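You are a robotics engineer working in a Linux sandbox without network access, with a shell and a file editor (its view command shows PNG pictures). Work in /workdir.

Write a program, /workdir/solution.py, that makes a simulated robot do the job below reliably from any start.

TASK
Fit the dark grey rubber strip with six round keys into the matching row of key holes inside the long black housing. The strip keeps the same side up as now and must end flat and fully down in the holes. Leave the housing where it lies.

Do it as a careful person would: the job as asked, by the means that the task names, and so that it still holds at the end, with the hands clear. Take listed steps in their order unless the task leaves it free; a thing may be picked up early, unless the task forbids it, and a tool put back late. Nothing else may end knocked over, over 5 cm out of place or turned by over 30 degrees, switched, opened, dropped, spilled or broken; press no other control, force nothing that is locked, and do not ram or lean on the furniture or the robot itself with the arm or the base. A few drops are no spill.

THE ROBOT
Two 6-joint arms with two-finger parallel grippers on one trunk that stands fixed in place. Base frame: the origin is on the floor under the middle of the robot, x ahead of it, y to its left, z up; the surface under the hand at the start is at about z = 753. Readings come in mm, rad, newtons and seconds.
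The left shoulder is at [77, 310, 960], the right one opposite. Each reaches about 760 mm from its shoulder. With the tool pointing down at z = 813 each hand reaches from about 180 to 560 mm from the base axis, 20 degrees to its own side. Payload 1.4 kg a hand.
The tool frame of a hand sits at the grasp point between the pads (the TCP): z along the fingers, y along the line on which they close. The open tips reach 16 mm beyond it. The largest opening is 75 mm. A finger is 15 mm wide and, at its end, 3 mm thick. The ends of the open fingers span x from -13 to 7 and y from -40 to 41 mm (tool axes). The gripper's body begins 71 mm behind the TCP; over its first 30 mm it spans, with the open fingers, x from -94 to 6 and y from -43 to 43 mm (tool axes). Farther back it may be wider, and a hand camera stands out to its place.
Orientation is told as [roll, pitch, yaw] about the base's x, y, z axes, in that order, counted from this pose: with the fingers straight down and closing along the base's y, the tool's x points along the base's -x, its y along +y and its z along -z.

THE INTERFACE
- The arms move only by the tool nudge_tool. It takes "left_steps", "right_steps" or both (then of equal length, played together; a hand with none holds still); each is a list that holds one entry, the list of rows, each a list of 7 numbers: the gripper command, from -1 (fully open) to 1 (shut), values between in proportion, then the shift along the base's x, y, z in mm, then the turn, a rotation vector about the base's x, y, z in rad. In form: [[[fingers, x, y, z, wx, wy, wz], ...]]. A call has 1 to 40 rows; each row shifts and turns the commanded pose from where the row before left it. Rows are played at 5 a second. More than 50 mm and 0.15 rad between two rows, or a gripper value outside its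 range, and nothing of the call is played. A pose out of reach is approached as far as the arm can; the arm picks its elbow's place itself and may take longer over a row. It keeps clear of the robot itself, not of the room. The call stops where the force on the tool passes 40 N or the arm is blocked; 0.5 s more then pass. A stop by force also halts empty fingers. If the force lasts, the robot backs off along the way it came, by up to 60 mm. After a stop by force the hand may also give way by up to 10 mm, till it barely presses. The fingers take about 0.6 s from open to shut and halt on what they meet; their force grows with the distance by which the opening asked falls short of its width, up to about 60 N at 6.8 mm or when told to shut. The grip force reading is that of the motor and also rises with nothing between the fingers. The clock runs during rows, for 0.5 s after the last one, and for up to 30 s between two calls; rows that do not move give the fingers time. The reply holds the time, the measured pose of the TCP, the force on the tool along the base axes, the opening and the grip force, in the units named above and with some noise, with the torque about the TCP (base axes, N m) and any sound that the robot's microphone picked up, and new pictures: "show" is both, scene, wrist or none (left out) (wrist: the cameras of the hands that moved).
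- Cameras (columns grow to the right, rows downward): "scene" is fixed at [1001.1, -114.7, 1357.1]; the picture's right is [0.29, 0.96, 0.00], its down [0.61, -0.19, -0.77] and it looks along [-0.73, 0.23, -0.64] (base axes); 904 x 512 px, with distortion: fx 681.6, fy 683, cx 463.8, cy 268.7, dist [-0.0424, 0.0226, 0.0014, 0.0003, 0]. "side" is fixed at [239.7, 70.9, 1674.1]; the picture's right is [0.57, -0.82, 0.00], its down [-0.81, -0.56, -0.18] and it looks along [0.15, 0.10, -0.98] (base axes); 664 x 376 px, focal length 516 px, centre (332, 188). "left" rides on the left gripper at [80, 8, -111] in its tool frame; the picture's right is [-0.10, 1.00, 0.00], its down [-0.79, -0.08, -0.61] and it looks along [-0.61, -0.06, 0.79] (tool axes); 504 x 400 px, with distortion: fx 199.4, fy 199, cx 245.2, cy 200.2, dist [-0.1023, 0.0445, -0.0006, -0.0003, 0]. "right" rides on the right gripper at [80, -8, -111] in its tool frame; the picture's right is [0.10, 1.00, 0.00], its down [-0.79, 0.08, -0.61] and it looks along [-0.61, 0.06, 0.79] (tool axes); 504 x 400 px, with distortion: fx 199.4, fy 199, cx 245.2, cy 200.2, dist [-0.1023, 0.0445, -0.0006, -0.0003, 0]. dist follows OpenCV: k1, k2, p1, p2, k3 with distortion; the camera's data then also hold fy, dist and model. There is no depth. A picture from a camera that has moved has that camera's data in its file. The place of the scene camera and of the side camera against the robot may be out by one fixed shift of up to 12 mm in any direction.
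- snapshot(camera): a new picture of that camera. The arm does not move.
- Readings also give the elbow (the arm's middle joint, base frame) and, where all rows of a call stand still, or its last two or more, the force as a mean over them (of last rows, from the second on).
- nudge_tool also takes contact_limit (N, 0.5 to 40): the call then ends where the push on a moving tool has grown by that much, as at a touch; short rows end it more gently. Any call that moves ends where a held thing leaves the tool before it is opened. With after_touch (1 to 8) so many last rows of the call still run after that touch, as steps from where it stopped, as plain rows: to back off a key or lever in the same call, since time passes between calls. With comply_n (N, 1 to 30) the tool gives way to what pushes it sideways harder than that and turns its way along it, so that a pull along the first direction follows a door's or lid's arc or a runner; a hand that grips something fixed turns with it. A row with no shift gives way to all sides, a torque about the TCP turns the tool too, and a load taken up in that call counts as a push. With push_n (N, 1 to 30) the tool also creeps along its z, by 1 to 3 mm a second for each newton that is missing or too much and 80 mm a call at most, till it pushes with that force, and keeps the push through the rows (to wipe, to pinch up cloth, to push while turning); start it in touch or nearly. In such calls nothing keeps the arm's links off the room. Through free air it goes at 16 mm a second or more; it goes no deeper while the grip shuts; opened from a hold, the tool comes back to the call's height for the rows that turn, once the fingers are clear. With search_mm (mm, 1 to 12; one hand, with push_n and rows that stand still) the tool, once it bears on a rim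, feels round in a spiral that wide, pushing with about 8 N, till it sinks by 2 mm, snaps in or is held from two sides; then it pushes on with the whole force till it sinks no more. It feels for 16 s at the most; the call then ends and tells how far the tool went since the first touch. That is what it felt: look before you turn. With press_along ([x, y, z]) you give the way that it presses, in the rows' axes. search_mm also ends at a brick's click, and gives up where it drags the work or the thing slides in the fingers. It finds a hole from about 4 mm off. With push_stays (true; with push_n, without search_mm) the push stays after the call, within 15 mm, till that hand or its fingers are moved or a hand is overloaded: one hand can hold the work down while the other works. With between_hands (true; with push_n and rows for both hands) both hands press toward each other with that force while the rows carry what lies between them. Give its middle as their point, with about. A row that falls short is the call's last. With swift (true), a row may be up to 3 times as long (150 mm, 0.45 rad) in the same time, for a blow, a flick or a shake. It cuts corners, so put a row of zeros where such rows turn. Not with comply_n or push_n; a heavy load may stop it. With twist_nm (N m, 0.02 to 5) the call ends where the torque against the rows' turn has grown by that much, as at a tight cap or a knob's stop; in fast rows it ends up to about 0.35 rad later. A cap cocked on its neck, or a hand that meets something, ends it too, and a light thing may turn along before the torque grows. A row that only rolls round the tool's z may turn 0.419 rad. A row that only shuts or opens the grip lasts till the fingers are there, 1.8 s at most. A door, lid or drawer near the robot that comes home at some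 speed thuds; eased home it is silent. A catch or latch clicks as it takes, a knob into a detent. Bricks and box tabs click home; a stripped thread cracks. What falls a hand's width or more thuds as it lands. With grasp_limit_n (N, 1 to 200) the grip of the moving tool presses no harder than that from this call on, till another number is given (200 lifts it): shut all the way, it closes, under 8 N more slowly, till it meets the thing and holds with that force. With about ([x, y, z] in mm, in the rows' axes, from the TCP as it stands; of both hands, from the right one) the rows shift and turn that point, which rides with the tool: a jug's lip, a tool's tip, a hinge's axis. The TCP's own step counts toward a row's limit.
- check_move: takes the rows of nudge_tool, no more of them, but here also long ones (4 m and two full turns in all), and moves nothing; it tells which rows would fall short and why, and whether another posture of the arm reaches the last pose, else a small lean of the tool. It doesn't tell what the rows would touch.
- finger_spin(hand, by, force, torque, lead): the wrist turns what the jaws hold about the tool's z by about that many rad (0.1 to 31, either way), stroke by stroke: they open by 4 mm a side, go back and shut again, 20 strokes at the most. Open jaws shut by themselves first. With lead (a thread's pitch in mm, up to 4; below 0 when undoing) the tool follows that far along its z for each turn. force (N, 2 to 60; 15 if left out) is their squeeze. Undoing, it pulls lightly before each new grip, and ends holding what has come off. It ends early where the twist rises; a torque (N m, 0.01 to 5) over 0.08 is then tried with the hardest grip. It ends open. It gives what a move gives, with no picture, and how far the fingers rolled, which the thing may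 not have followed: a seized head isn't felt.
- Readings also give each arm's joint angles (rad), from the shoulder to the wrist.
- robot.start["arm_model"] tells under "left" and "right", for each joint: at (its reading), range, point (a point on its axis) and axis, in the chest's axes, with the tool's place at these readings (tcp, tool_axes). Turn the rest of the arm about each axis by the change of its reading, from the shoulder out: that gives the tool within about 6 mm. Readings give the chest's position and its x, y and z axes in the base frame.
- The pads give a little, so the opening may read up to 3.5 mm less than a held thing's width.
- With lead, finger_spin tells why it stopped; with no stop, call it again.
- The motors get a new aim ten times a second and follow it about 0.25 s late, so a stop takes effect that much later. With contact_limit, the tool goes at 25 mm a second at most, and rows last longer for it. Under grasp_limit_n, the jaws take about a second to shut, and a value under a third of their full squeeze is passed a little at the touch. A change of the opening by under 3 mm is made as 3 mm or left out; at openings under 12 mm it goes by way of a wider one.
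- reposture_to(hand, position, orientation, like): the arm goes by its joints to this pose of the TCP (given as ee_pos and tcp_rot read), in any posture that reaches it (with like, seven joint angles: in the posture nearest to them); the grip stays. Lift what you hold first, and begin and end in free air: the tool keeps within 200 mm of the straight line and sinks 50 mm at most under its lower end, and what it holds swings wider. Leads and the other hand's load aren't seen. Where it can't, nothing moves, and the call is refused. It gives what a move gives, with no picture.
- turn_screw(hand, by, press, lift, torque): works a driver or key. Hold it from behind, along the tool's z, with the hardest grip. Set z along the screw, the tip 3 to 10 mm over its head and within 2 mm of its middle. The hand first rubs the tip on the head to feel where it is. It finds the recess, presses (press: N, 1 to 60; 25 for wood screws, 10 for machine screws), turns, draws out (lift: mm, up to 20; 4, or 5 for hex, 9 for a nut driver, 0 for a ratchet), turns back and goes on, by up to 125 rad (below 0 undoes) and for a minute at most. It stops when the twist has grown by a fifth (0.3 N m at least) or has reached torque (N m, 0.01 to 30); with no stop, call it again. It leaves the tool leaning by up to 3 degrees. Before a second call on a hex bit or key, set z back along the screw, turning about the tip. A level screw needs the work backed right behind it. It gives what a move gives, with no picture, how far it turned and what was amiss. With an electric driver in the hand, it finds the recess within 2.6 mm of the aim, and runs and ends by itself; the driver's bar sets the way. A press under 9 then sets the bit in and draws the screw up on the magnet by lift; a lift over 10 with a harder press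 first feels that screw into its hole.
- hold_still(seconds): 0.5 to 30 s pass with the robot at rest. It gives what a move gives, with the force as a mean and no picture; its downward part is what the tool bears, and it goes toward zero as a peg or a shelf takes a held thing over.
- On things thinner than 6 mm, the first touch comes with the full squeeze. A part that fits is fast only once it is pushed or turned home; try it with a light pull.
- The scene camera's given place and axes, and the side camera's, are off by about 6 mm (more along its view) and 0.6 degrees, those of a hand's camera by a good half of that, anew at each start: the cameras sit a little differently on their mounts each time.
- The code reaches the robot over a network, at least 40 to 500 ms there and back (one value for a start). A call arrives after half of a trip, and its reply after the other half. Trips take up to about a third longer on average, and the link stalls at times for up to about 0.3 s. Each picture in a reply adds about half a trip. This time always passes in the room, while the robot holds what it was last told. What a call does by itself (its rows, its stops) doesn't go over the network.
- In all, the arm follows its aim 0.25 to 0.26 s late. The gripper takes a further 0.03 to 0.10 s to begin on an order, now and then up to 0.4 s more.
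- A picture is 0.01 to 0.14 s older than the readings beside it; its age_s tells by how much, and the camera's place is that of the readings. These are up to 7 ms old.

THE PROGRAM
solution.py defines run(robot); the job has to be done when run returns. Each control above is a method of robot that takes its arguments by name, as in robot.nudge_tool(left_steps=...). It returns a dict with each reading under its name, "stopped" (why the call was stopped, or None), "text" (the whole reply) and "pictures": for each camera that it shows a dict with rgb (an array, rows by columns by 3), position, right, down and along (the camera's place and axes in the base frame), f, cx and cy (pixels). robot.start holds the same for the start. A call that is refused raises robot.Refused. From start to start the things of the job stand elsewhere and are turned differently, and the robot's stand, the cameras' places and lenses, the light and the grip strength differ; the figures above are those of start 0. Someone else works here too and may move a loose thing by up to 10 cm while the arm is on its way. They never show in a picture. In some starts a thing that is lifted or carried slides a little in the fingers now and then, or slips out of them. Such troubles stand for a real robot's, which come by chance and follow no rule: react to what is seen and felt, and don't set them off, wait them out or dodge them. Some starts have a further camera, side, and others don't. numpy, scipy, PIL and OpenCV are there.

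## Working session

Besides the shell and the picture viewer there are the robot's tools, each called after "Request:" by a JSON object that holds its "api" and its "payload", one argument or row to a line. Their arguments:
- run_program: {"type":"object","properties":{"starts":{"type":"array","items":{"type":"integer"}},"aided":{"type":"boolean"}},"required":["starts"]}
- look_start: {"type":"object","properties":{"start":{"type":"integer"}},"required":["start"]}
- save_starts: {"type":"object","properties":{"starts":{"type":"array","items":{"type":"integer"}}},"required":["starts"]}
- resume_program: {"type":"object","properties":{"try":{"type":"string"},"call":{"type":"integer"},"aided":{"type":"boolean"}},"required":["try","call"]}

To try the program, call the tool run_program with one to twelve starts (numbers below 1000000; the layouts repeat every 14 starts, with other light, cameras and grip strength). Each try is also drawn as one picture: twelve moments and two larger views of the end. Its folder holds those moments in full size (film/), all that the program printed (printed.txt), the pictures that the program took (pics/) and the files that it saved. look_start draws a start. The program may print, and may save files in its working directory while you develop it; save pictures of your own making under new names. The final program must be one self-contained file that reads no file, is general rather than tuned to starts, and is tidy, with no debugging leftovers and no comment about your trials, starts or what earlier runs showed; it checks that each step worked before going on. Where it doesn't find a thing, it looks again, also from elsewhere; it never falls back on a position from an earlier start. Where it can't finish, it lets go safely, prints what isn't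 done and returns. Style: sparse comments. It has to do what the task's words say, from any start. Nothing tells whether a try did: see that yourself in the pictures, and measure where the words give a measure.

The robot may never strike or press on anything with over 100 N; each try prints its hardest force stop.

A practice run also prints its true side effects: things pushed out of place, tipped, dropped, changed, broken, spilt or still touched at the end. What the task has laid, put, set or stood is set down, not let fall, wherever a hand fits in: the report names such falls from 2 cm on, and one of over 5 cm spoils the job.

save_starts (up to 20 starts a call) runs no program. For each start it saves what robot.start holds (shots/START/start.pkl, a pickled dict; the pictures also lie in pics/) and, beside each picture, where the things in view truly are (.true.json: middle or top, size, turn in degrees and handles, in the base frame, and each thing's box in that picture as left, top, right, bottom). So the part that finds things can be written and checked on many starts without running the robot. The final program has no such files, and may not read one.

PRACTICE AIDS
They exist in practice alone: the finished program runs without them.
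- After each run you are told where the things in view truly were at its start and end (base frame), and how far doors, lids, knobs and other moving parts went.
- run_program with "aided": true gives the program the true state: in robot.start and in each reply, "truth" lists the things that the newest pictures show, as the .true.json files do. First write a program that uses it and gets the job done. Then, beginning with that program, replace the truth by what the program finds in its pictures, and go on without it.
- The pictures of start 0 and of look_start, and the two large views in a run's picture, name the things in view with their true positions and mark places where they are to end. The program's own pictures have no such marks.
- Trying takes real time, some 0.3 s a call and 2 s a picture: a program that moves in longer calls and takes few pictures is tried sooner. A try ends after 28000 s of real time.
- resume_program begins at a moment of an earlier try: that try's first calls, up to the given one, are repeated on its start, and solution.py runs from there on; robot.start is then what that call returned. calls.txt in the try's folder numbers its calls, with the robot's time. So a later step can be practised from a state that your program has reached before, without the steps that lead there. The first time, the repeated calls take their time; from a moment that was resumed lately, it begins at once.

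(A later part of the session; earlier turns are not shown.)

View /tmp/z.png

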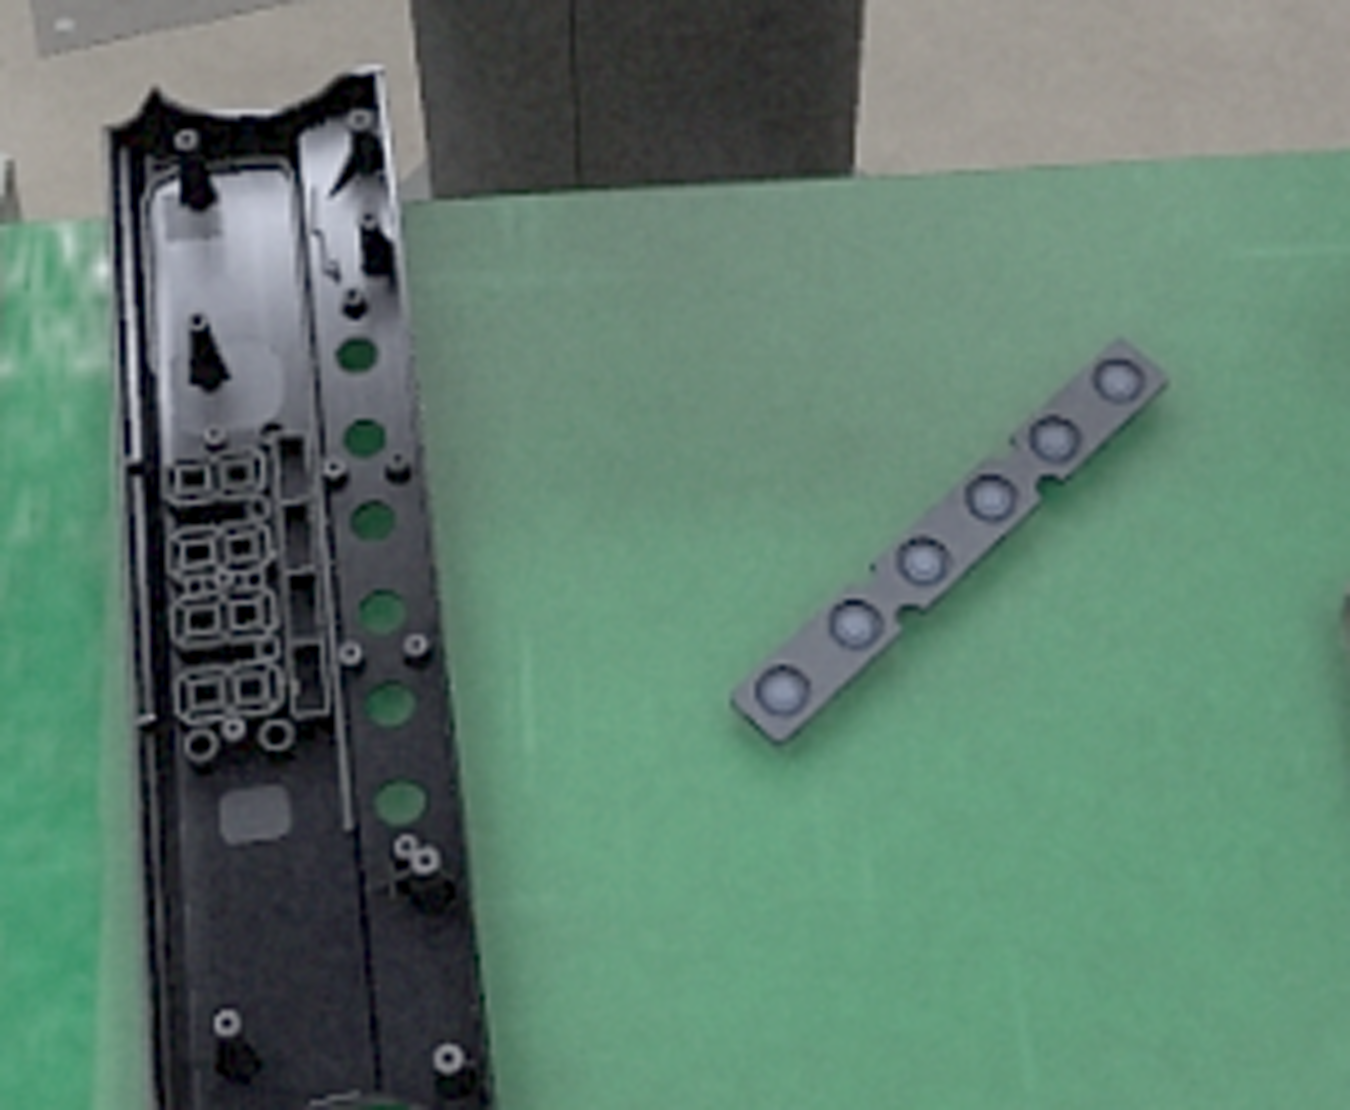

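```bash
mkdir -p /workdir/dev; cd /workdir/dev; cat > base.py <<'EOF'
import numpy as np, cv2, pickle
from scipy.spatial.transform import Rotation as Rot

DOWN = np.diag([-1.0, 1.0, -1.0])
def rotv(v): return Rot.from_rotvec(v).as_matrix()
def logr(R): return Rot.from_matrix(R).as_rotvec()
def rpy(r): return Rot.from_euler('xyz', r).as_matrix() @ DOWN
def tool(yaw, tilt=0.0, roll=0.0): return rpy([roll, -tilt, yaw])

class Kin:
    def __init__(s, start, side):
        m = start['arm_model'][side]
        s.idx = [0, 1, 3, 4, 5, 6]
        C = np.array(start['chest axes']).T; c = np.array(start['chest position'])
        s.at = np.array(m['at'])[s.idx]; s.rng = np.array(m['range'])[s.idx]
        s.pt = np.array(m['point'])[s.idx] @ C.T + c
        s.ax = np.array(m['axis'])[s.idx] @ C.T
        s.ax /= np.linalg.norm(s.ax, axis=1)[:, None]
        s.p0 = C @ m['tcp'] + c
        s.R0 = Rot.from_matrix(C @ np.array(m['tool_axes']).T).as_matrix()
    def fk(s, q):
        R = np.eye(3); t = np.zeros(3); A = []; P = []
        for a, p, d in zip(s.ax, s.pt, q - s.at):
            A.append(R @ a); P.append(R @ p + t)
            Q = rotv(a * d); t = t + R @ (p - Q @ p); R = R @ Q
        p = R @ s.p0 + t; A = np.array(A)
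        return p, R @ s.R0, np.vstack([np.cross(A, p - np.array(P)).T, A.T])
    def ik(s, p, R, q=None):
        q = s.at.copy() if q is None else q.copy()
        W = np.array([1, 1, 1, 200, 200, 200.])
        for i in range(60):
            pp, RR, J = s.fk(q)
            e = np.r_[p - pp, logr(R @ RR.T)] * W
            if np.linalg.norm(e) < 0.2: break
            J = J * W[:, None]
            dq = J.T @ np.linalg.solve(J @ J.T + 50 * np.eye(6), e)
            dq *= min(1, 0.4 / np.abs(dq).max())
            q = np.clip(q + dq, s.rng[:, 0], s.rng[:, 1])
        return q, np.linalg.norm(e)

class Arm:
    def __init__(s, bot, side):
        s.bot, s.side = bot, side
        s.cp, s.cR = s.p, s.R
        s.grip = -1.0
    @property
    def p(s): return np.array(s.bot.last[s.side + '_ee_pos'], float)
    @property
    def R(s): return rpy(s.bot.last[s.side + '_tcp_rot'])
    @property
    def F(s): return np.array(s.bot.last[s.side + '_force'], float)
    def rows(s, p, R, step=40, turn=0.13, grip=None, rest=0):
        if grip is not None: s.grip = grip
        d = p - s.cp; w = logr(R @ s.cR.T)
        n = int(max(1, np.ceil(np.linalg.norm(d) / step), np.ceil(np.linalg.norm(w) / turn)))
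        s.cp, s.cR = np.array(p, float), R
        return [[s.grip, *map(float, d / n), *map(float, w / n)]] * n + [[s.grip] + [0.0] * 6] * rest
    def go(s, p, R, step=40, grip=None, rest=0, show='none', **kw):
        rows = s.rows(np.array(p, float), R, step, grip=grip, rest=rest)
        r = s.bot.call('nudge_tool', **{s.side + '_steps': [rows]}, show=show, **kw)
        print(s.side, 'cmd', np.round(s.cp, 1), 'err', np.round(s.p - s.cp, 1), np.round(np.degrees(logr(s.R @ s.cR.T)), 2), 'F', s.F, 'open', r[s.side + '_opening'], r[s.side + '_gripper_force'], r['stopped'], 't', r['time_s'])
        return r

class Bot:
    def __init__(s, robot):
        s.robot = robot; s.last = dict(robot.start); s.log = [('start', {}, dict(robot.start))]
        s.left = Arm(s, 'left'); s.right = Arm(s, 'right')
    def call(s, name, **kw):
        r = getattr(s.robot, name)(**kw)
        s.last = {**s.last, **r}; s.log.append((name, kw, dict(r)))
        return r
    def save(s): pickle.dump(s.log, open('log.pkl', 'wb'))
    def true(s, name):
        for n, k, r in s.log[::-1]:
            T = r.get('truth') or []
            if isinstance(T, dict): T = T.get('things', [])
            for t in T:
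                if t['name'] == name: return t
EOF
cat > reach.py <<'EOF'
from base import *
import json,glob
for s in range(14):
    d=pickle.load(open(f'../shots/{s}/start.pkl','rb'))
    T={t['name']:t for t in json.load(open(f'../shots/{s}/pics/000_scene.true.json'))['things']}
    out=f'{s:2d} '
    for side in ['left','right']:
        k=Kin(d,side)
        for n in ['silicone key strip','key holes']:
            t=T[n]; c=np.array(t.get('centre',t.get('top')),float); y=np.radians((t['yaw']+90)%180-90)
            c[2]=770
            res=[]
            for tilt in [0,10,20,30]:
                q,e=k.ik(c,tool(y,np.radians(tilt)))
                res.append('%4.2f'%q[2] if e<1 else '  - ')
            out+=f'| {side[0]} {n[:3]} '+' '.join(res)
    print(out)
print(k.rng, k.at)
EOF
python3 reach.py
```

```text
 0 | l sil 0.52 0.86 1.05 1.19| l key   -    -    -  0.78| r sil   -    -  0.81 1.24| r key 0.48 0.99 1.28 1.50
 1 | l sil 1.16 1.36 1.52 1.66| l key   -    -  0.73 1.13| r sil 0.50 1.06 1.38 1.63| r key 1.34 1.56 1.75 1.92
 2 | l sil 1.34 1.62 1.85 2.06| l key 0.46 0.92 1.17 1.36| r sil 1.14 1.12 1.07 0.98| r key 1.47 1.70 1.91 2.09
 3 | l sil 1.14 1.39 1.59 1.77| l key   -  0.59 0.96 1.20| r sil   -    -  0.90 1.24| r key 1.06 1.38 1.64 1.86
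 4 | l sil 0.89 1.28 1.58 1.82| l key 0.43 1.02 1.34 1.58| r sil   -    -  0.24 0.61| r key 1.27 1.47 1.64 1.79
 5 | l sil 1.31 1.58 1.82 2.02| l key   -    -  0.82 1.16| r sil   -    -    -    - | r key   -  0.68 1.12 1.40
 6 | l sil 0.66 1.13 1.44 1.69| l key   -  0.49 0.99 1.27| r sil   -    -    -    - | r key   -  0.70 1.13 1.42
 7 | l sil 0.33 0.69 0.85 0.94| l key   -  0.46 0.95 1.21| r sil   -  0.86 1.27 1.56| r key 1.35 1.59 1.80 1.99
 8 | l sil 1.00 1.22 1.39 1.53| l key   -  0.81 1.10 1.30| r sil   -    -  0.82 1.23| r key 1.07 1.39 1.64 1.85
 9 | l sil 0.92 1.29 1.57 1.81| l key   -  0.68 1.08 1.35| r sil 1.06 1.23 1.37 1.49| r key 1.40 1.61 1.80 1.97
10 | l sil 1.30 1.34 1.36 1.36| l key   -  0.67 1.07 1.33| r sil   -    -    -  0.99| r key   -  0.61 1.09 1.39
11 | l sil 1.88 1.99 2.09 2.18| l key 1.01 1.30 1.53 1.73| r sil 0.48 1.04 1.35 1.59| r key 0.84 1.18 1.42 1.62
12 | l sil 0.99 1.19 1.33 1.45| l key   -    -    -  0.56| r sil   -    -  0.86 1.26| r key 0.92 1.23 1.47 1.67
13 | l sil 1.92 2.12 2.31 2.49| l key 0.97 1.25 1.47 1.65| r sil 0.99 0.89 0.74 0.39| r key 1.13 1.40 1.62 1.82
[[-2.58309  3.01942]
 [-1.53589  2.05949]
 [ 0.03491  3.05433]
 [-1.53589  1.53589]
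 [ 0.03491  3.10669]
 [-2.05949  2.05949]] [0.78994 0.33737 1.5598  1.24407 1.57481 0.78627]
```

```bash
cd /workdir/dev; cat > e1.py <<'EOF'

def run(robot):
    b = Bot(robot)
    try:
        H = b.true('key holes'); S = b.true('silicone key strip')
        print(robot.start['truth'] if not H else H, S)
        h = np.array(H['top']); hy = np.radians((H['yaw'] + 90) % 180 - 90)
        s = np.array(S['centre']); sy = np.radians((S['yaw'] + 90) % 180 - 90)
        L, R = b.left, b.right
        L.go([300, 250, 950], tool(0))
        for dx, dy, z, yaw, tilt in [(0, 0, 870, 0, 0), (0, 0, 820, 0, 0), (50, 0, 820, 0, -.3), (0, 25, 820, 0, 0), (0, -25, 820, 0, 0), (-40, 0, 815, 0, .3), (0, 0, 820, 1.2, 0), (0, 0, 820, -1.0, 0), (0, 0, 900, 0, 0)]:
            r = R.go([h[0] + dx, h[1] + dy, z], tool(hy + yaw, tilt), rest=2, show='wrist')
        print(r['text'])
        R.go([300, -250, 950], tool(0))
        for z, yaw in [(870, 0), (810, 0), (790, 0), (790, 1.3)]:
            L.go([s[0], s[1], z], tool(sy + yaw), rest=2, show='wrist')
        L.go([s[0], s[1], 850], tool(sy), rest=2, show='wrist')
        L.go([s[0], s[1], 850], tool(sy), rest=4, grip=1, show='both')
    finally:
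        b.save()
EOF
cat base.py e1.py > ../solution.py
```

```text
(no output)
```

Request:
{"api": "run_program", "payload": {
  "starts": [2],
  "aided": true
}}

```text
start 2: the program ran to its end; ended at 37 s after 17 calls; force stops 0; side effects: none; picture: runs/002_start2/film.png
truly, at the start (base frame, mm): silicone key strip middle [392.0, 53.0, 757.0], turned -49.0 degrees; key holes top [392.0, -78.0, 755.0], turned 4.0 degrees; inspection stamp middle [350.0, 185.0, 792.0], turned 0.0 degrees; ink pad middle [485.0, 192.0, 761.0], turned -90.0 degrees; panel housing middle [394.0, -99.0, 768.0], turned 4.0 degrees; lot card middle [316.0, -250.0, 761.0], turned -90.0 degrees; key strip tray middle [440.0, -250.0, 771.0], turned -92.0 degrees; circuit board middle [364.0, -407.0, 793.0], turned -135.0 degrees; circuit board middle [411.0, -396.0, 765.0], turned -149.0 degrees; circuit board middle [379.0, -399.0, 766.0], turned -105.0 degrees; circuit board middle [366.0, -426.0, 783.0], turned -93.0 degrees; circuit board middle [423.0, -404.0, 784.0], turned -115.0 degrees; circuit board middle [446.0, -401.0, 772.0], turned 94.0 degrees; green tested bin middle [650.0, 20.0, 783.0], turned -91.0 degrees; circuit board middle [651.0, 20.0, 762.0], turned -3.0 degrees; circuit board middle [393.0, -449.0, 774.0], turned -126.0 degrees
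truly, at the end (base frame, mm): silicone key strip middle [392.0, 53.0, 757.0], turned -49.0 degrees; key holes top [392.0, -78.0, 755.0], turned 4.0 degrees; inspection stamp middle [350.0, 185.0, 792.0], turned 0.0 degrees; ink pad middle [485.0, 192.0, 761.0], turned -90.0 degrees; panel housing middle [394.0, -99.0, 768.0], turned 4.0 degrees; lot card middle [316.0, -250.0, 761.0], turned -90.0 degrees; circuit board middle [364.0, -407.0, 793.0], turned -135.0 degrees; key strip tray middle [440.0, -250.0, 771.0], turned -92.0 degrees; circuit board middle [366.0, -426.0, 783.0], turned -93.0 degrees; circuit board middle [379.0, -399.0, 766.0], turned -105.0 degrees; circuit board middle [411.0, -396.0, 765.0], turned -149.0 degrees; circuit board middle [423.0, -404.0, 784.0], turned -115.0 degrees; green tested bin middle [650.0, 20.0, 783.0], turned -91.0 degrees; circuit board middle [446.0, -401.0, 772.0], turned 94.0 degrees; circuit board middle [651.0, 20.0, 762.0], turned -3.0 degrees; circuit board middle [393.0, -449.0, 774.0], turned -126.0 degrees
md [392. -78. 820.] err [2.1 1.2 6.9] [ 0.53 -0.25 -0.5 ] F [0.9 0.  0.4] open 75.0 0.2 None t 5.0
right cmd [442. -78. 820.] err [-8.8  1.5  7.4] [ 0.25 -5.27 -0.13] F [2.5 1.3 1.5] open 75.0 0.0 None t 6.3
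right cmd [392. -53. 820.] err [-15.6  -1.7  -6. ] [ 0.1  -2.81  0.58] F [ 1.8  0.2 -1.9] open 75.0 0.1 None t 8.0
right cmd [ 392. -103.  820.] err [-13.   -0.2  -3.6] [-0.   -3.22  0.  ] F [ 6.1  2.9 -1.9] open 75.0 0.0 None t 9.5
right cmd [352. -78. 815.] err [-13.   -0.6  -2.4] [ 0.14 -3.21  0.66] F [ 4.3  1.9 -0.6] open 75.0 0.0 None t 11.2
right cmd [392. -78. 820.] err [-13.   -1.8   1.9] [ 3.98 -1.66 -0.06] F [-3.9 -2.8  0.9] open 75.0 0.1 None t 14.3
right cmd [392. -78. 820.] err [-13.1   0.3  -3.8] [-3.17 -1.61  0.79] F [ 4.2  2.1 -0.9] open 75.0 0.1 None t 18.8
right cmd [392. -78. 900.] err [-13.3  -3.7  -6.3] [-0.34 -3.41 -0.29] F [-1.6 -0.7 -1.1] open 75.0 0.0 None t 21.5
time_s: 21.5
left_ee_pos: [301.4, 249.7, 951.0]
left_tcp_rot: [0.0, 0.005, 0.005]
left_force: [2.7, -1.3, 0.3]
left_mean force: [2.44, -0.46, 0.63]
left_torque: [-0.02, 0.01, 0.0]
left_opening: 75.0
left_gripper_force: 0.0
left_joint angles: [0.173, 0.079, 0.0, 1.861, 1.208, 1.569, 0.178]
left_elbow: [99.9, 293.1, 1223.0]
right_ee_pos: [378.7, -81.7, 893.7]
right_tcp_rot: [-0.01, -0.059, 0.065]
right_force: [-1.6, -0.7, -1.1]
right_mean force: [-1.95, -1.62, -2.73]
right_torque: [-0.02, -0.04, -0.02]
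right_opening: 75.0
right_gripper_force: 0.0
right_joint angles: [0.562, 0.581, 0.0, 1.407, 1.107, 1.609, 0.497]
right_elbow: [199.1, -212.1, 1181.0]
right joints allow a turn about the tool's z of: [1.571, -2.618]
chest position: [0.1, 0.1, 960.0]
chest axes: [[1.0, 0.0, 0.0], [0.0, 1.0, 0.0], [0.0, 0.0, 1.0]]
right cmd [ 300. -250.  950.] err [-8.2 -0.4 -0.2] [-0.52 -4.53 -0.13] F [3.1 1.1 1.6] open 75.0 0.1 None t 23.4
left cmd [392.  53. 870.] err [ 0.6 -0.1  3.5] [-0.3  -0.26  0.3 ] F [-4.2  3.5 -0.8] open 75.0 0.0 None t 25.9
left cmd [392.  53. 810.] err [ 2.  -1.3  6.4] [-0.44 -0.54  0.3 ] F [ 0.5 -0.3  1.2] open 75.0 0.1 None t 27.4
left cmd [392.  53. 790.] err [ 1.8 -1.7  5.3] [-0.44 -0.54  0.3 ] F [0.9 0.1 1.3] open 75.0 0.1 None t 28.7
left cmd [392.  53. 790.] err [-2.5  1.3 -4.6] [ 0.45  0.53 -0.28] F [ 1.9 -2.8  0.1] open 75.0 0.1 None t 31.8
left cmd [392.  53. 850.] err [-1.1  2.6 -5.3] [0.61 0.69 0.3 ] F [-1.3  1.  -1.6] open 75.0 0.1 None t 34.9
left cmd [392.  53. 850.] err [-1.1  2.6 -4.8] [0.53 0.61 0.3 ] F [ 0.1  0.6 -2. ] open 0.0 40.9 None t 37.2
```

```bash
cd /workdir/runs/002_start2; ls . pics; head -5 printed.txt | cut -c1-300; cat calls.txt | cut -c1-200 | head -8; cat > /workdir/dev/view.py <<'EOF'
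import pickle,sys,cv2,numpy as np,glob
def load(run):
    return pickle.load(open(glob.glob(f'/workdir/runs/{run}*/**/log.pkl',recursive=True)[0],'rb'))
def pics(log):
    return [(i,c,p) for i,(n,k,r) in enumerate(log) for c,p in (r.get('pictures') or {}).items()]
def gam(im,g=0.6): return (255*(im/255.)**g).astype(np.uint8)
def sheet(ims,cols,path):
    h=max(i.shape[0] for i in ims); w=max(i.shape[1] for i in ims)
    out=np.zeros((h*((len(ims)+cols-1)//cols),w*cols,3),np.uint8)
    for k,i in enumerate(ims): out[k//cols*h:k//cols*h+i.shape[0],k%cols*w:k%cols*w+i.shape[1]]=i
    cv2.imwrite(path,out[...,::-1])
def label(im,t):
    im=np.ascontiguousarray(im); cv2.putText(im,t,(3,14),0,.5,(255,255,0),1); return im
EOF
cd /workdir/dev; python3 -c "
from view import *
L=load('002'); P=pics(L); print([(i,c) for i,c,p in P])
sheet([label(gam(p['rgb']),f'{i}{c}') for i,c,p in P if i in(2,3,4,5,6,7,8,9,12,13,14,15)],4,'/tmp/a.png')
"
```

```text
.:
calls.txt
film
film.png
log.pkl
pics
printed.txt
solution.py

pics:
000_left.json
000_left.png
000_right.json
000_right.png
000_scene.json
000_scene.png
000_side.json
000_side.png
002_right.json
002_right.png
003_right.json
003_right.png
004_right.json
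004_right.png
006_right.json
006_right.png
007_right.json
007_right.png
008_right.json
008_right.png
009_right.json
009_right.png
011_right.json
011_right.png
012_right.json
012_right.png
015_left.json
015_left.png
016_left.json
016_left.png
018_left.json
018_left.png
019_left.json
019_left.png
020_left.json
020_left.png
022_left.json
022_left.png
022_scene.json
022_scene.png
{'name': 'key holes', 'top': [392.0, -78.0, 755.0], 'size': [133.0, 18.0], 'yaw': 4.0} {'name': 'silicone key strip', 'centre': [392.0, 53.0, 757.0], 'size': [131.0, 16.0, 9.0], 'yaw': -49.0, 'tilt': 0, 'foot_top_z': [753.0, 762.0]}
left cmd [300. 250. 950.] err [ 2.  -0.5  1.4] [-0.11  0.17  0.23] F [ 5.4 -1.9  1.7] open 75.0 0.1 None t 1.4
right cmd [392. -78. 870.] err [-2.3 -1.5  0.9] [ 0.08  0.52 -0.73] F [-4.  -3.5 -0.4] open 75.0 0.1 None t 3.5
right cmd [392. -78. 820.] err [2.1 1.2 6.9] [ 0.53 -0.25 -0.5 ] F [0.9 0.  0.4] open 75.0 0.2 None t 5.0
right cmd [442. -78. 820.] err [-8.8  1.5  7.4] [ 0.25 -5.27 -0.13] F [2.5 1.3 1.5] open 75.0 0.0 None t 6.3
1 1.4 s nudge_tool
2 3.5 s nudge_tool
3 5.0 s nudge_tool
4 6.3 s nudge_tool
5 8.0 s nudge_tool
6 9.5 s nudge_tool
7 11.2 s nudge_tool
8 14.3 s nudge_tool
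[(0, 'scene'), (0, 'right'), (0, 'left'), (0, 'side'), (2, 'right'), (3, 'right'), (4, 'right'), (5, 'right'), (6, 'right'), (7, 'right'), (8, 'right'), (9, 'right'), (10, 'right'), (12, 'left'), (13, 'left'), (14, 'left'), (15, 'left'), (16, 'left'), (17, 'scene'), (17, 'left')]
```

View /tmp/a.png

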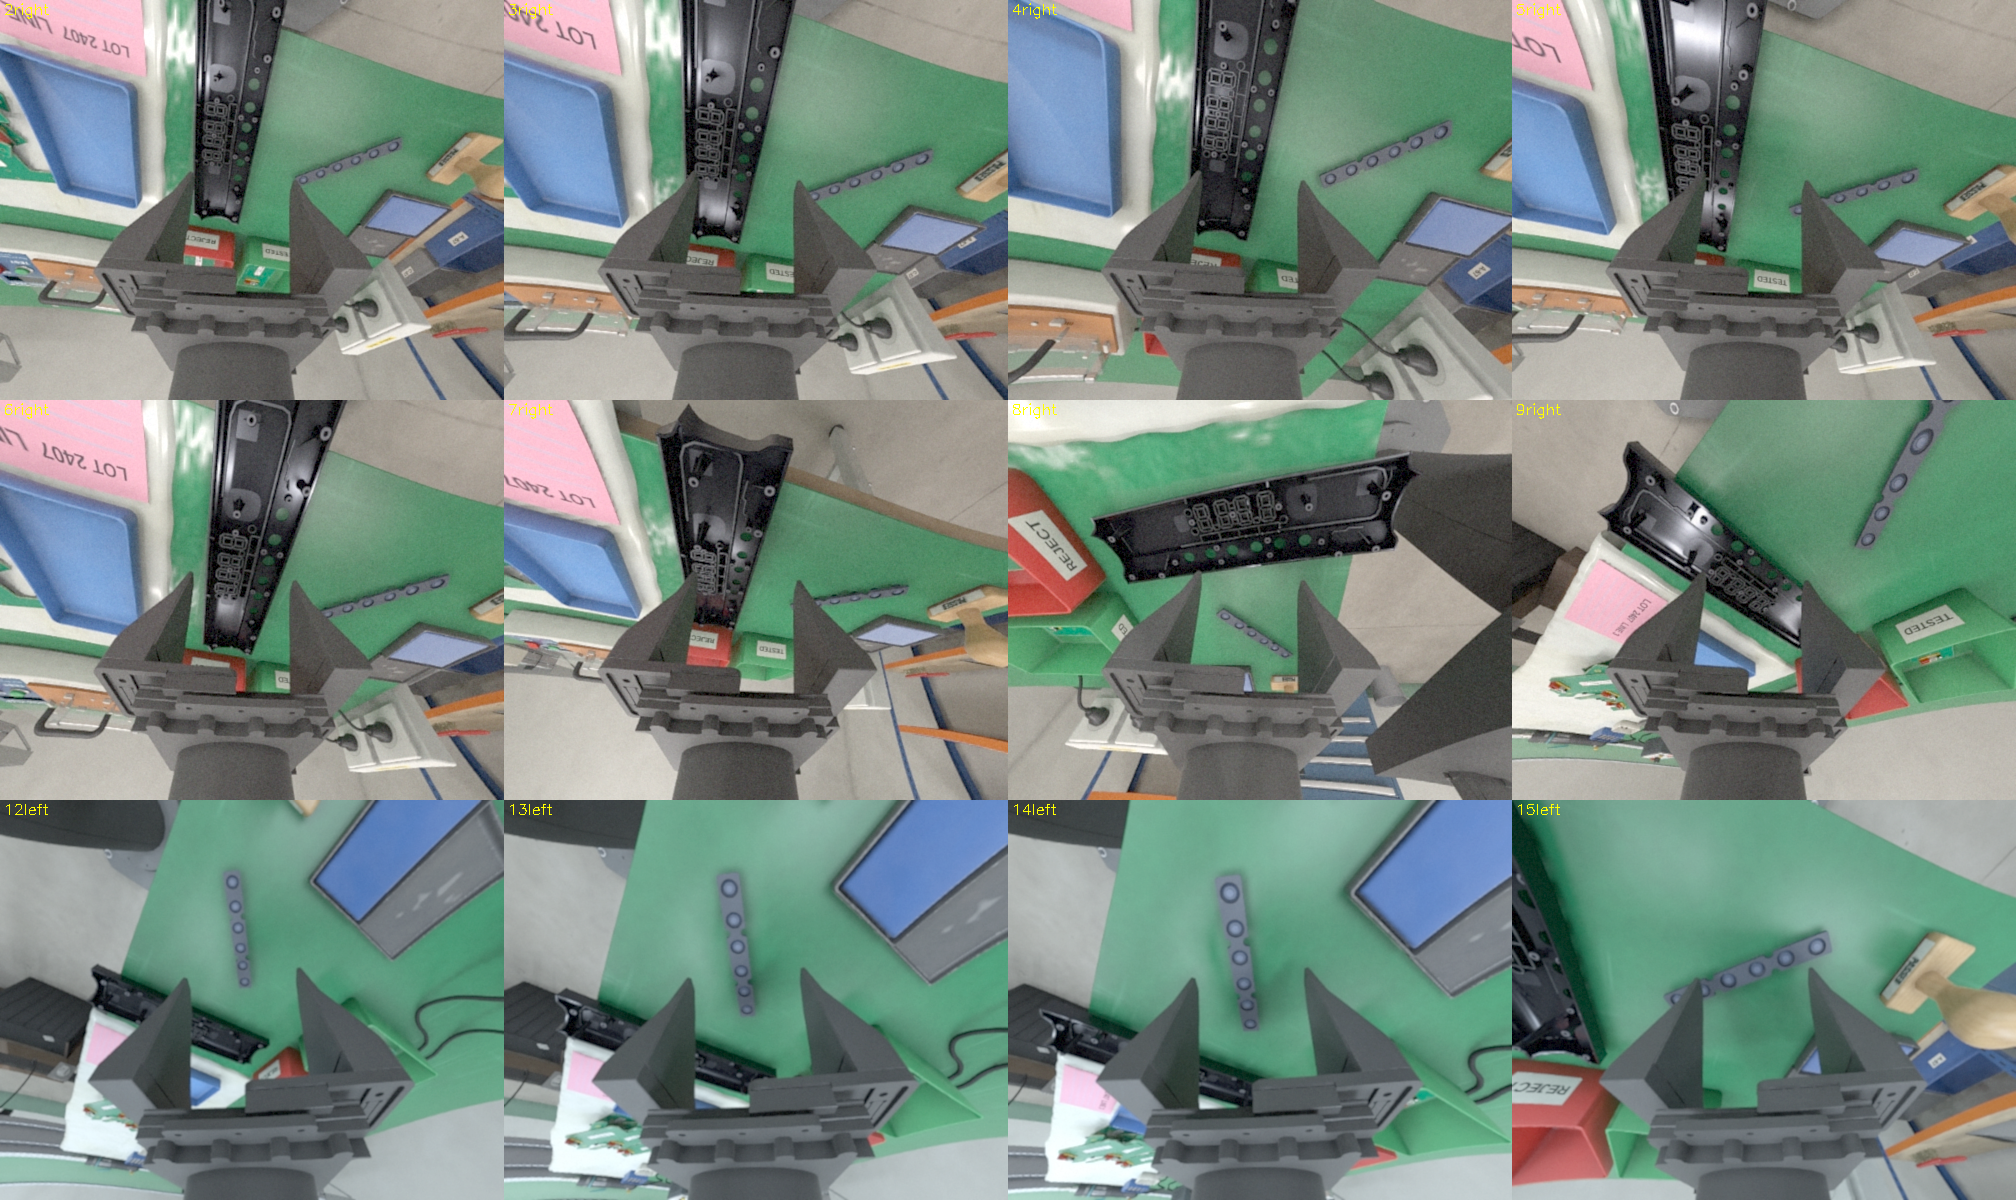

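```bash
cd /workdir/dev; python3 -c "
from view import *
L=load('002'); P={(i,c):p['rgb'] for i,c,p in pics(L)}
def z(im,x0,y0,x1,y1,f): return cv2.resize(gam(im[y0:y1,x0:x1],.5),None,fx=f,fy=f,interpolation=cv2.INTER_CUBIC)
sheet([z(P[4,'right'],180,0,310,200,5),z(P[6,'right'],210,50,340,250,5),z(P[14,'left'],170,50,300,250,5)],3,'/tmp/a.png')
"
```

```text
(no output)
```

View /tmp/a.png

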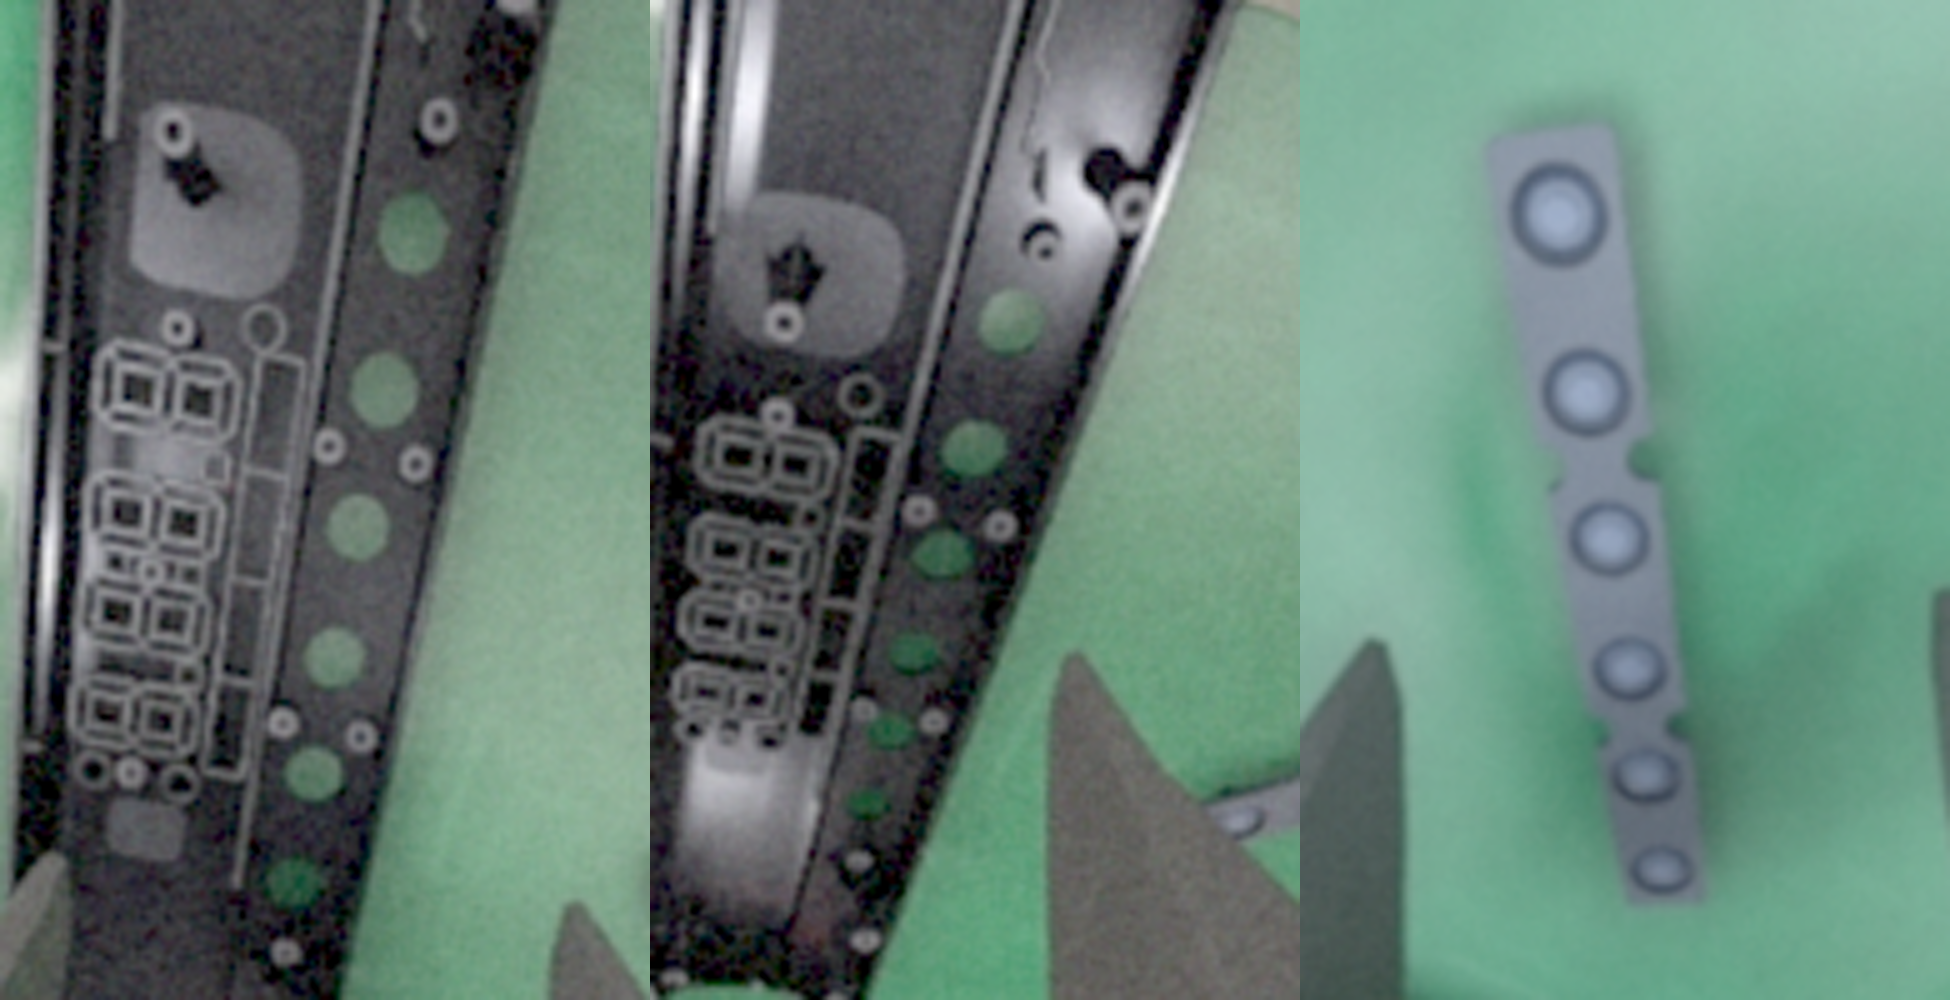

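Request:
{"api": "save_starts", "payload": {
  "starts": [20,21,22,23,24,25,26,27,28,29,30,31,32,33,34,35,36,37,38,39]
}}

```text
shots/20: start.pkl, pics/000_scene.true.json, pics/000_right.true.json, pics/000_left.true.json, pics/000_side.true.json
shots/21: start.pkl, pics/000_scene.true.json, pics/000_right.true.json, pics/000_left.true.json, pics/000_side.true.json
shots/22: start.pkl, pics/000_scene.true.json, pics/000_right.true.json, pics/000_left.true.json, pics/000_side.true.json
shots/23: start.pkl, pics/000_scene.true.json, pics/000_right.true.json, pics/000_left.true.json, pics/000_side.true.json
shots/24: start.pkl, pics/000_scene.true.json, pics/000_right.true.json, pics/000_left.true.json, pics/000_side.true.json
shots/25: start.pkl, pics/000_scene.true.json, pics/000_right.true.json, pics/000_left.true.json, pics/000_side.true.json
shots/26: start.pkl, pics/000_scene.true.json, pics/000_right.true.json, pics/000_left.true.json, pics/000_side.true.json
shots/27: start.pkl, pics/000_scene.true.json, pics/000_right.true.json, pics/000_left.true.json, pics/000_side.true.json
shots/28: start.pkl, pics/000_scene.true.json, pics/000_right.true.json, pics/000_left.true.json, pics/000_side.true.json
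shots/29: start.pkl, pics/000_scene.true.json, pics/000_right.true.json, pics/000_left.true.json, pics/000_side.true.json
shots/30: start.pkl, pics/000_scene.true.json, pics/000_right.true.json, pics/000_left.true.json, pics/000_side.true.json
shots/31: start.pkl, pics/000_scene.true.json, pics/000_right.true.json, pics/000_left.true.json, pics/000_side.true.json
shots/32: start.pkl, pics/000_scene.true.json, pics/000_right.true.json, pics/000_left.true.json, pics/000_side.true.json
shots/33: start.pkl, pics/000_scene.true.json, pics/000_right.true.json, pics/000_left.true.json, pics/000_side.true.json
shots/34: start.pkl, pics/000_scene.true.json, pics/000_right.true.json, pics/000_left.true.json, pics/000_side.true.json
shots/35: start.pkl, pics/000_scene.true.json, pics/000_right.true.json, pics/000_left.true.json, pics/000_side.true.json
shots/36: start.pkl, pics/000_scene.true.json, pics/000_right.true.json, pics/000_left.true.json, pics/000_side.true.json
shots/37: start.pkl, pics/000_scene.true.json, pics/000_right.true.json, pics/000_left.true.json, pics/000_side.true.json
shots/38: start.pkl, pics/000_scene.true.json, pics/000_right.true.json, pics/000_left.true.json, pics/000_side.true.json
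shots/39: start.pkl, pics/000_scene.true.json, pics/000_right.true.json, pics/000_left.true.json, pics/000_side.true.json
```

Request:
{"api": "save_starts", "payload": {
  "starts": [40,41,42,43,44,45,46,47,48,49,50,51,52,53,54,55,56,57,58,59]
}}

```text
shots/40: start.pkl, pics/000_scene.true.json, pics/000_right.true.json, pics/000_left.true.json, pics/000_side.true.json
shots/41: start.pkl, pics/000_scene.true.json, pics/000_right.true.json, pics/000_left.true.json, pics/000_side.true.json
shots/42: start.pkl, pics/000_scene.true.json, pics/000_right.true.json, pics/000_left.true.json, pics/000_side.true.json
shots/43: start.pkl, pics/000_scene.true.json, pics/000_right.true.json, pics/000_left.true.json, pics/000_side.true.json
shots/44: start.pkl, pics/000_scene.true.json, pics/000_right.true.json, pics/000_left.true.json, pics/000_side.true.json
shots/45: start.pkl, pics/000_scene.true.json, pics/000_right.true.json, pics/000_left.true.json, pics/000_side.true.json
shots/46: start.pkl, pics/000_scene.true.json, pics/000_right.true.json, pics/000_left.true.json, pics/000_side.true.json
shots/47: start.pkl, pics/000_scene.true.json, pics/000_right.true.json, pics/000_left.true.json, pics/000_side.true.json
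shots/48: start.pkl, pics/000_scene.true.json, pics/000_right.true.json, pics/000_left.true.json, pics/000_side.true.json
shots/49: start.pkl, pics/000_scene.true.json, pics/000_right.true.json, pics/000_left.true.json, pics/000_side.true.json
shots/50: start.pkl, pics/000_scene.true.json, pics/000_right.true.json, pics/000_left.true.json, pics/000_side.true.json
shots/51: start.pkl, pics/000_scene.true.json, pics/000_right.true.json, pics/000_left.true.json, pics/000_side.true.json
shots/52: start.pkl, pics/000_scene.true.json, pics/000_right.true.json, pics/000_left.true.json, pics/000_side.true.json
shots/53: start.pkl, pics/000_scene.true.json, pics/000_right.true.json, pics/000_left.true.json, pics/000_side.true.json
shots/54: start.pkl, pics/000_scene.true.json, pics/000_right.true.json, pics/000_left.true.json, pics/000_side.true.json
shots/55: start.pkl, pics/000_scene.true.json, pics/000_right.true.json, pics/000_left.true.json, pics/000_side.true.json
shots/56: start.pkl, pics/000_scene.true.json, pics/000_right.true.json, pics/000_left.true.json, pics/000_side.true.json
shots/57: start.pkl, pics/000_scene.true.json, pics/000_right.true.json, pics/000_left.true.json, pics/000_side.true.json
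shots/58: start.pkl, pics/000_scene.true.json, pics/000_right.true.json, pics/000_left.true.json, pics/000_side.true.json
shots/59: start.pkl, pics/000_scene.true.json, pics/000_right.true.json, pics/000_left.true.json, pics/000_side.true.json
```

```bash
cd /workdir/dev; cat > cam.py <<'EOF'
import numpy as np, cv2, pickle, json, glob
from base import rotv
class Cam:
    def __init__(s, pic):
        s.rgb = pic['rgb']; s.p = np.array(pic['position'], float)
        u,_,v = np.linalg.svd(np.array([pic['right'], pic['down'], pic['along']], float).T); s.R = u@v
        s.f = np.array([pic['f'], pic.get('fy', pic['f'])]); s.c = np.array([pic['cx'], pic['cy']])
        s.d = np.array(pic.get('dist', [0]*5), float)
    def project(s, X):
        Y = (np.asarray(X, float) - s.p) @ s.R
        z = np.maximum(Y[..., 2], 1e-3); x = Y[..., 0]/z; y = Y[..., 1]/z
        r = x*x + y*y; k1,k2,p1,p2,k3 = s.d
        g = 1 + r*(k1 + r*(k2 + r*k3))
        return np.stack([x*g + 2*p1*x*y + p2*(r+2*x*x), y*g + p1*(r+2*y*y) + 2*p2*x*y], -1)*s.f + s.c
    def rays(s, uv):
        K = np.array([[s.f[0],0,s.c[0]],[0,s.f[1],s.c[1]],[0,0,1]])
        n = cv2.undistortPointsIter(np.asarray(uv,float).reshape(-1,1,2), K, s.d, None, None, (3,30,1e-9)).reshape(-1,2)
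        return np.c_[n, np.ones(len(n))] @ s.R.T
    def onplane(s, uv, z):
        r = s.rays(uv); return s.p + r*((z - s.p[2])/r[:,2])[:,None]
    def rectify(s, o, ex, ey, xs, ys, img=None):
        X = o + xs[None,:,None]*ex + ys[:,None,None]*ey
        uv = s.project(X).astype(np.float32)
        return cv2.remap(s.rgb if img is None else img, uv[...,0], uv[...,1], cv2.INTER_CUBIC)
def shot(s):
    d = pickle.load(open(f'/workdir/shots/{s}/start.pkl','rb')); T = {}
    for f in glob.glob(f'/workdir/shots/{s}/pics/*.true.json'):
        for t in json.load(open(f))['things']: T.setdefault(t['name'], t)
    return d, T
def axes(yaw): return np.array([np.cos(yaw),np.sin(yaw),0]), np.array([-np.sin(yaw),np.cos(yaw),0])
EOF
python3 -c "
from cam import *; from view import *
ims=[]
for s in range(60):
    d,T=shot(s); c=Cam(d['pictures']['scene']); H=T['key holes']; ex,ey=axes(np.radians(H['yaw'])); o=np.array(H['top'],float)
    v=c.p-o; a=np.degrees(np.arctan2([v@ex,v@ey],v[2]))
    im=gam(c.rectify(o,ex,ey,np.arange(-145,145,.7),np.arange(-70,35,.7)),.55)
    ims.append((a[1],label(im,f'{s} {a.round()} {np.linalg.norm(v):.0f}'+(' s' if 'side' in d['pictures'] else ''))))
ims.sort(key=lambda a:a[0])
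sheet([i for a,i in ims[:16]+ims[-16:]],4,'/tmp/a.png')
"
```

```text
(no output)
```

View /tmp/a.png

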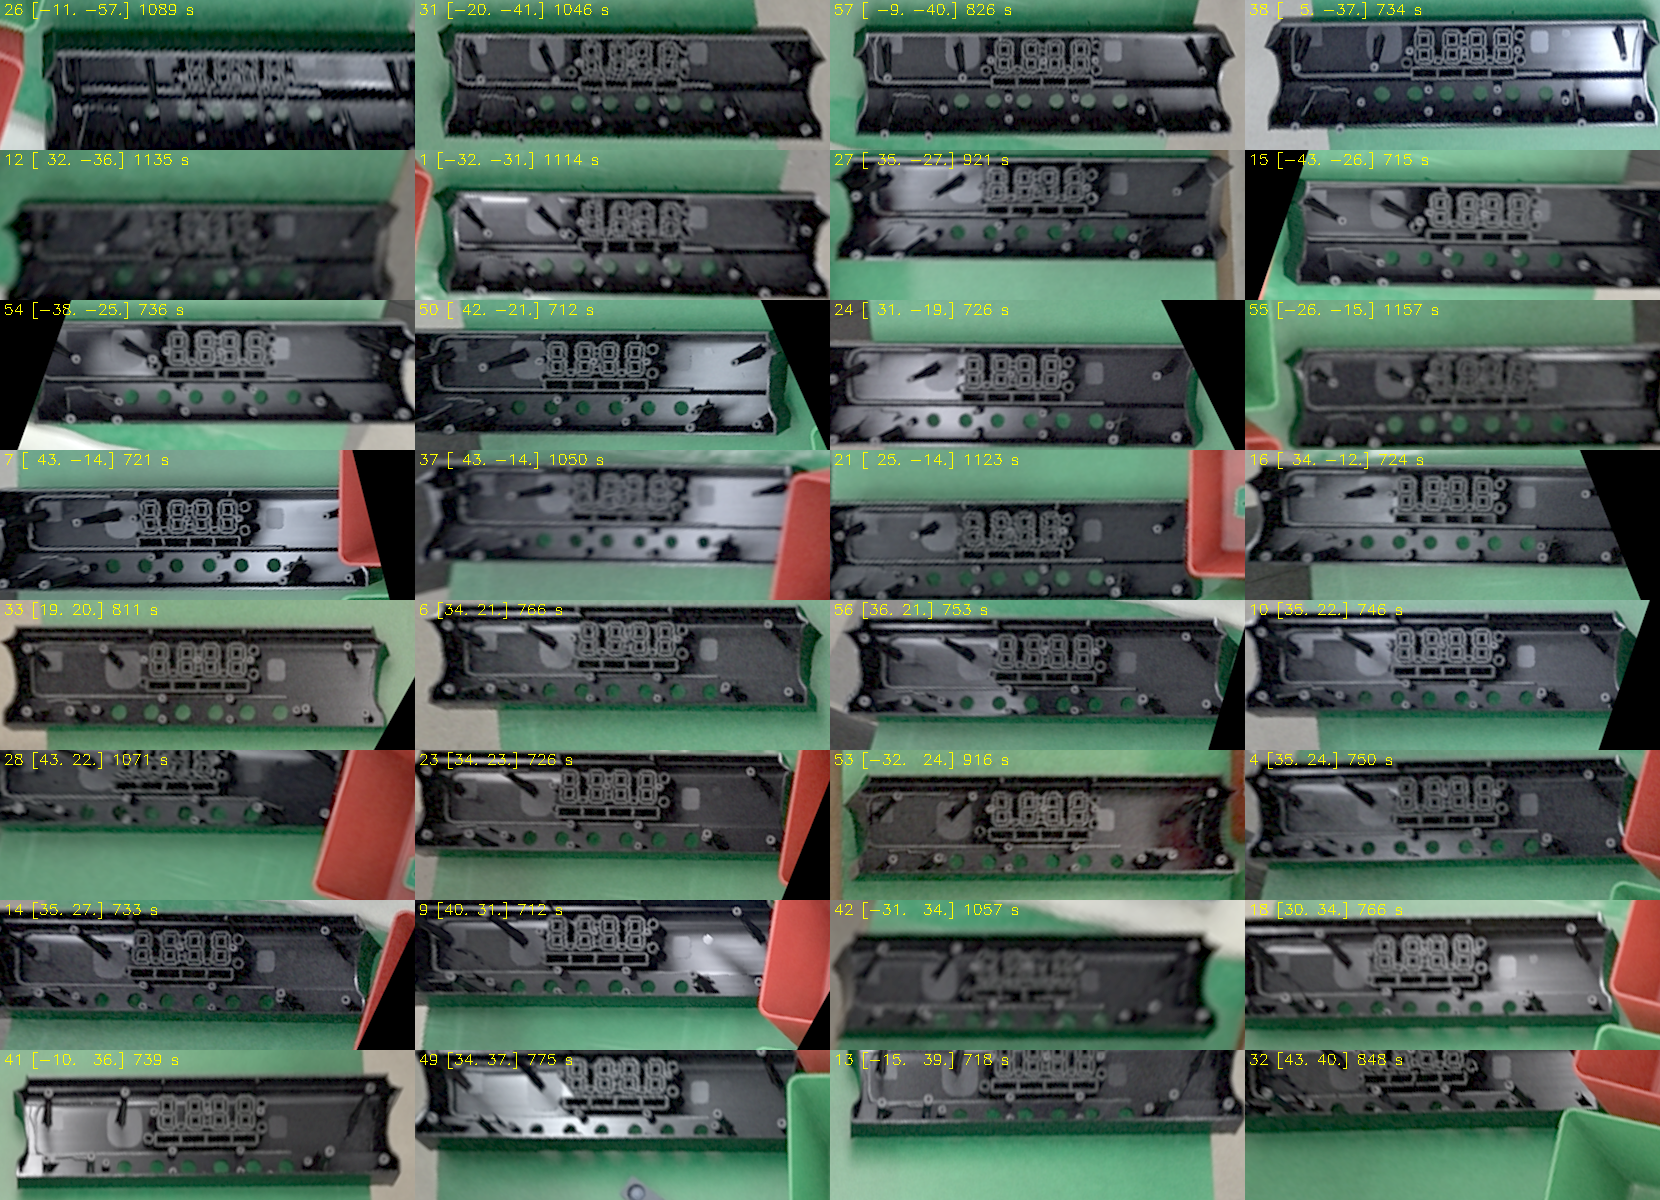

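```bash
cd /workdir/dev; cat > m1.py <<'EOF'
from cam import *; from view import *
from scipy.optimize import least_squares
from scipy import ndimage as ni
L=load('002'); P={(i,c):p for i,c,p in pics(L)}
ex,ey=axes(np.radians(4)); o=np.array([392,-78,755.])
ims=[]
for i in [2,3,4,5,6,8]:
    c=Cam(P[i,'right'])
    im=gam(c.rectify(o,ex,ey,np.arange(-110,110,.25),np.arange(-35,35,.25)),.55)
    for x in range(-100,101,20): cv2.line(im,(int((x+110)*4),270),(int((x+110)*4),280),(255,0,0))
    for y in range(-30,31,10): cv2.line(im,(0,int((y+35)*4)),(10,int((y+35)*4)),(255,0,0))
    v=c.p-o
    ims.append(label(im,f'{i} {v@ex:.0f} {v@ey:.0f} {v[2]:.0f}'))
sheet(ims,2,'/tmp/a.png')
EOF
python3 m1.py
```

```text
(no output)
```

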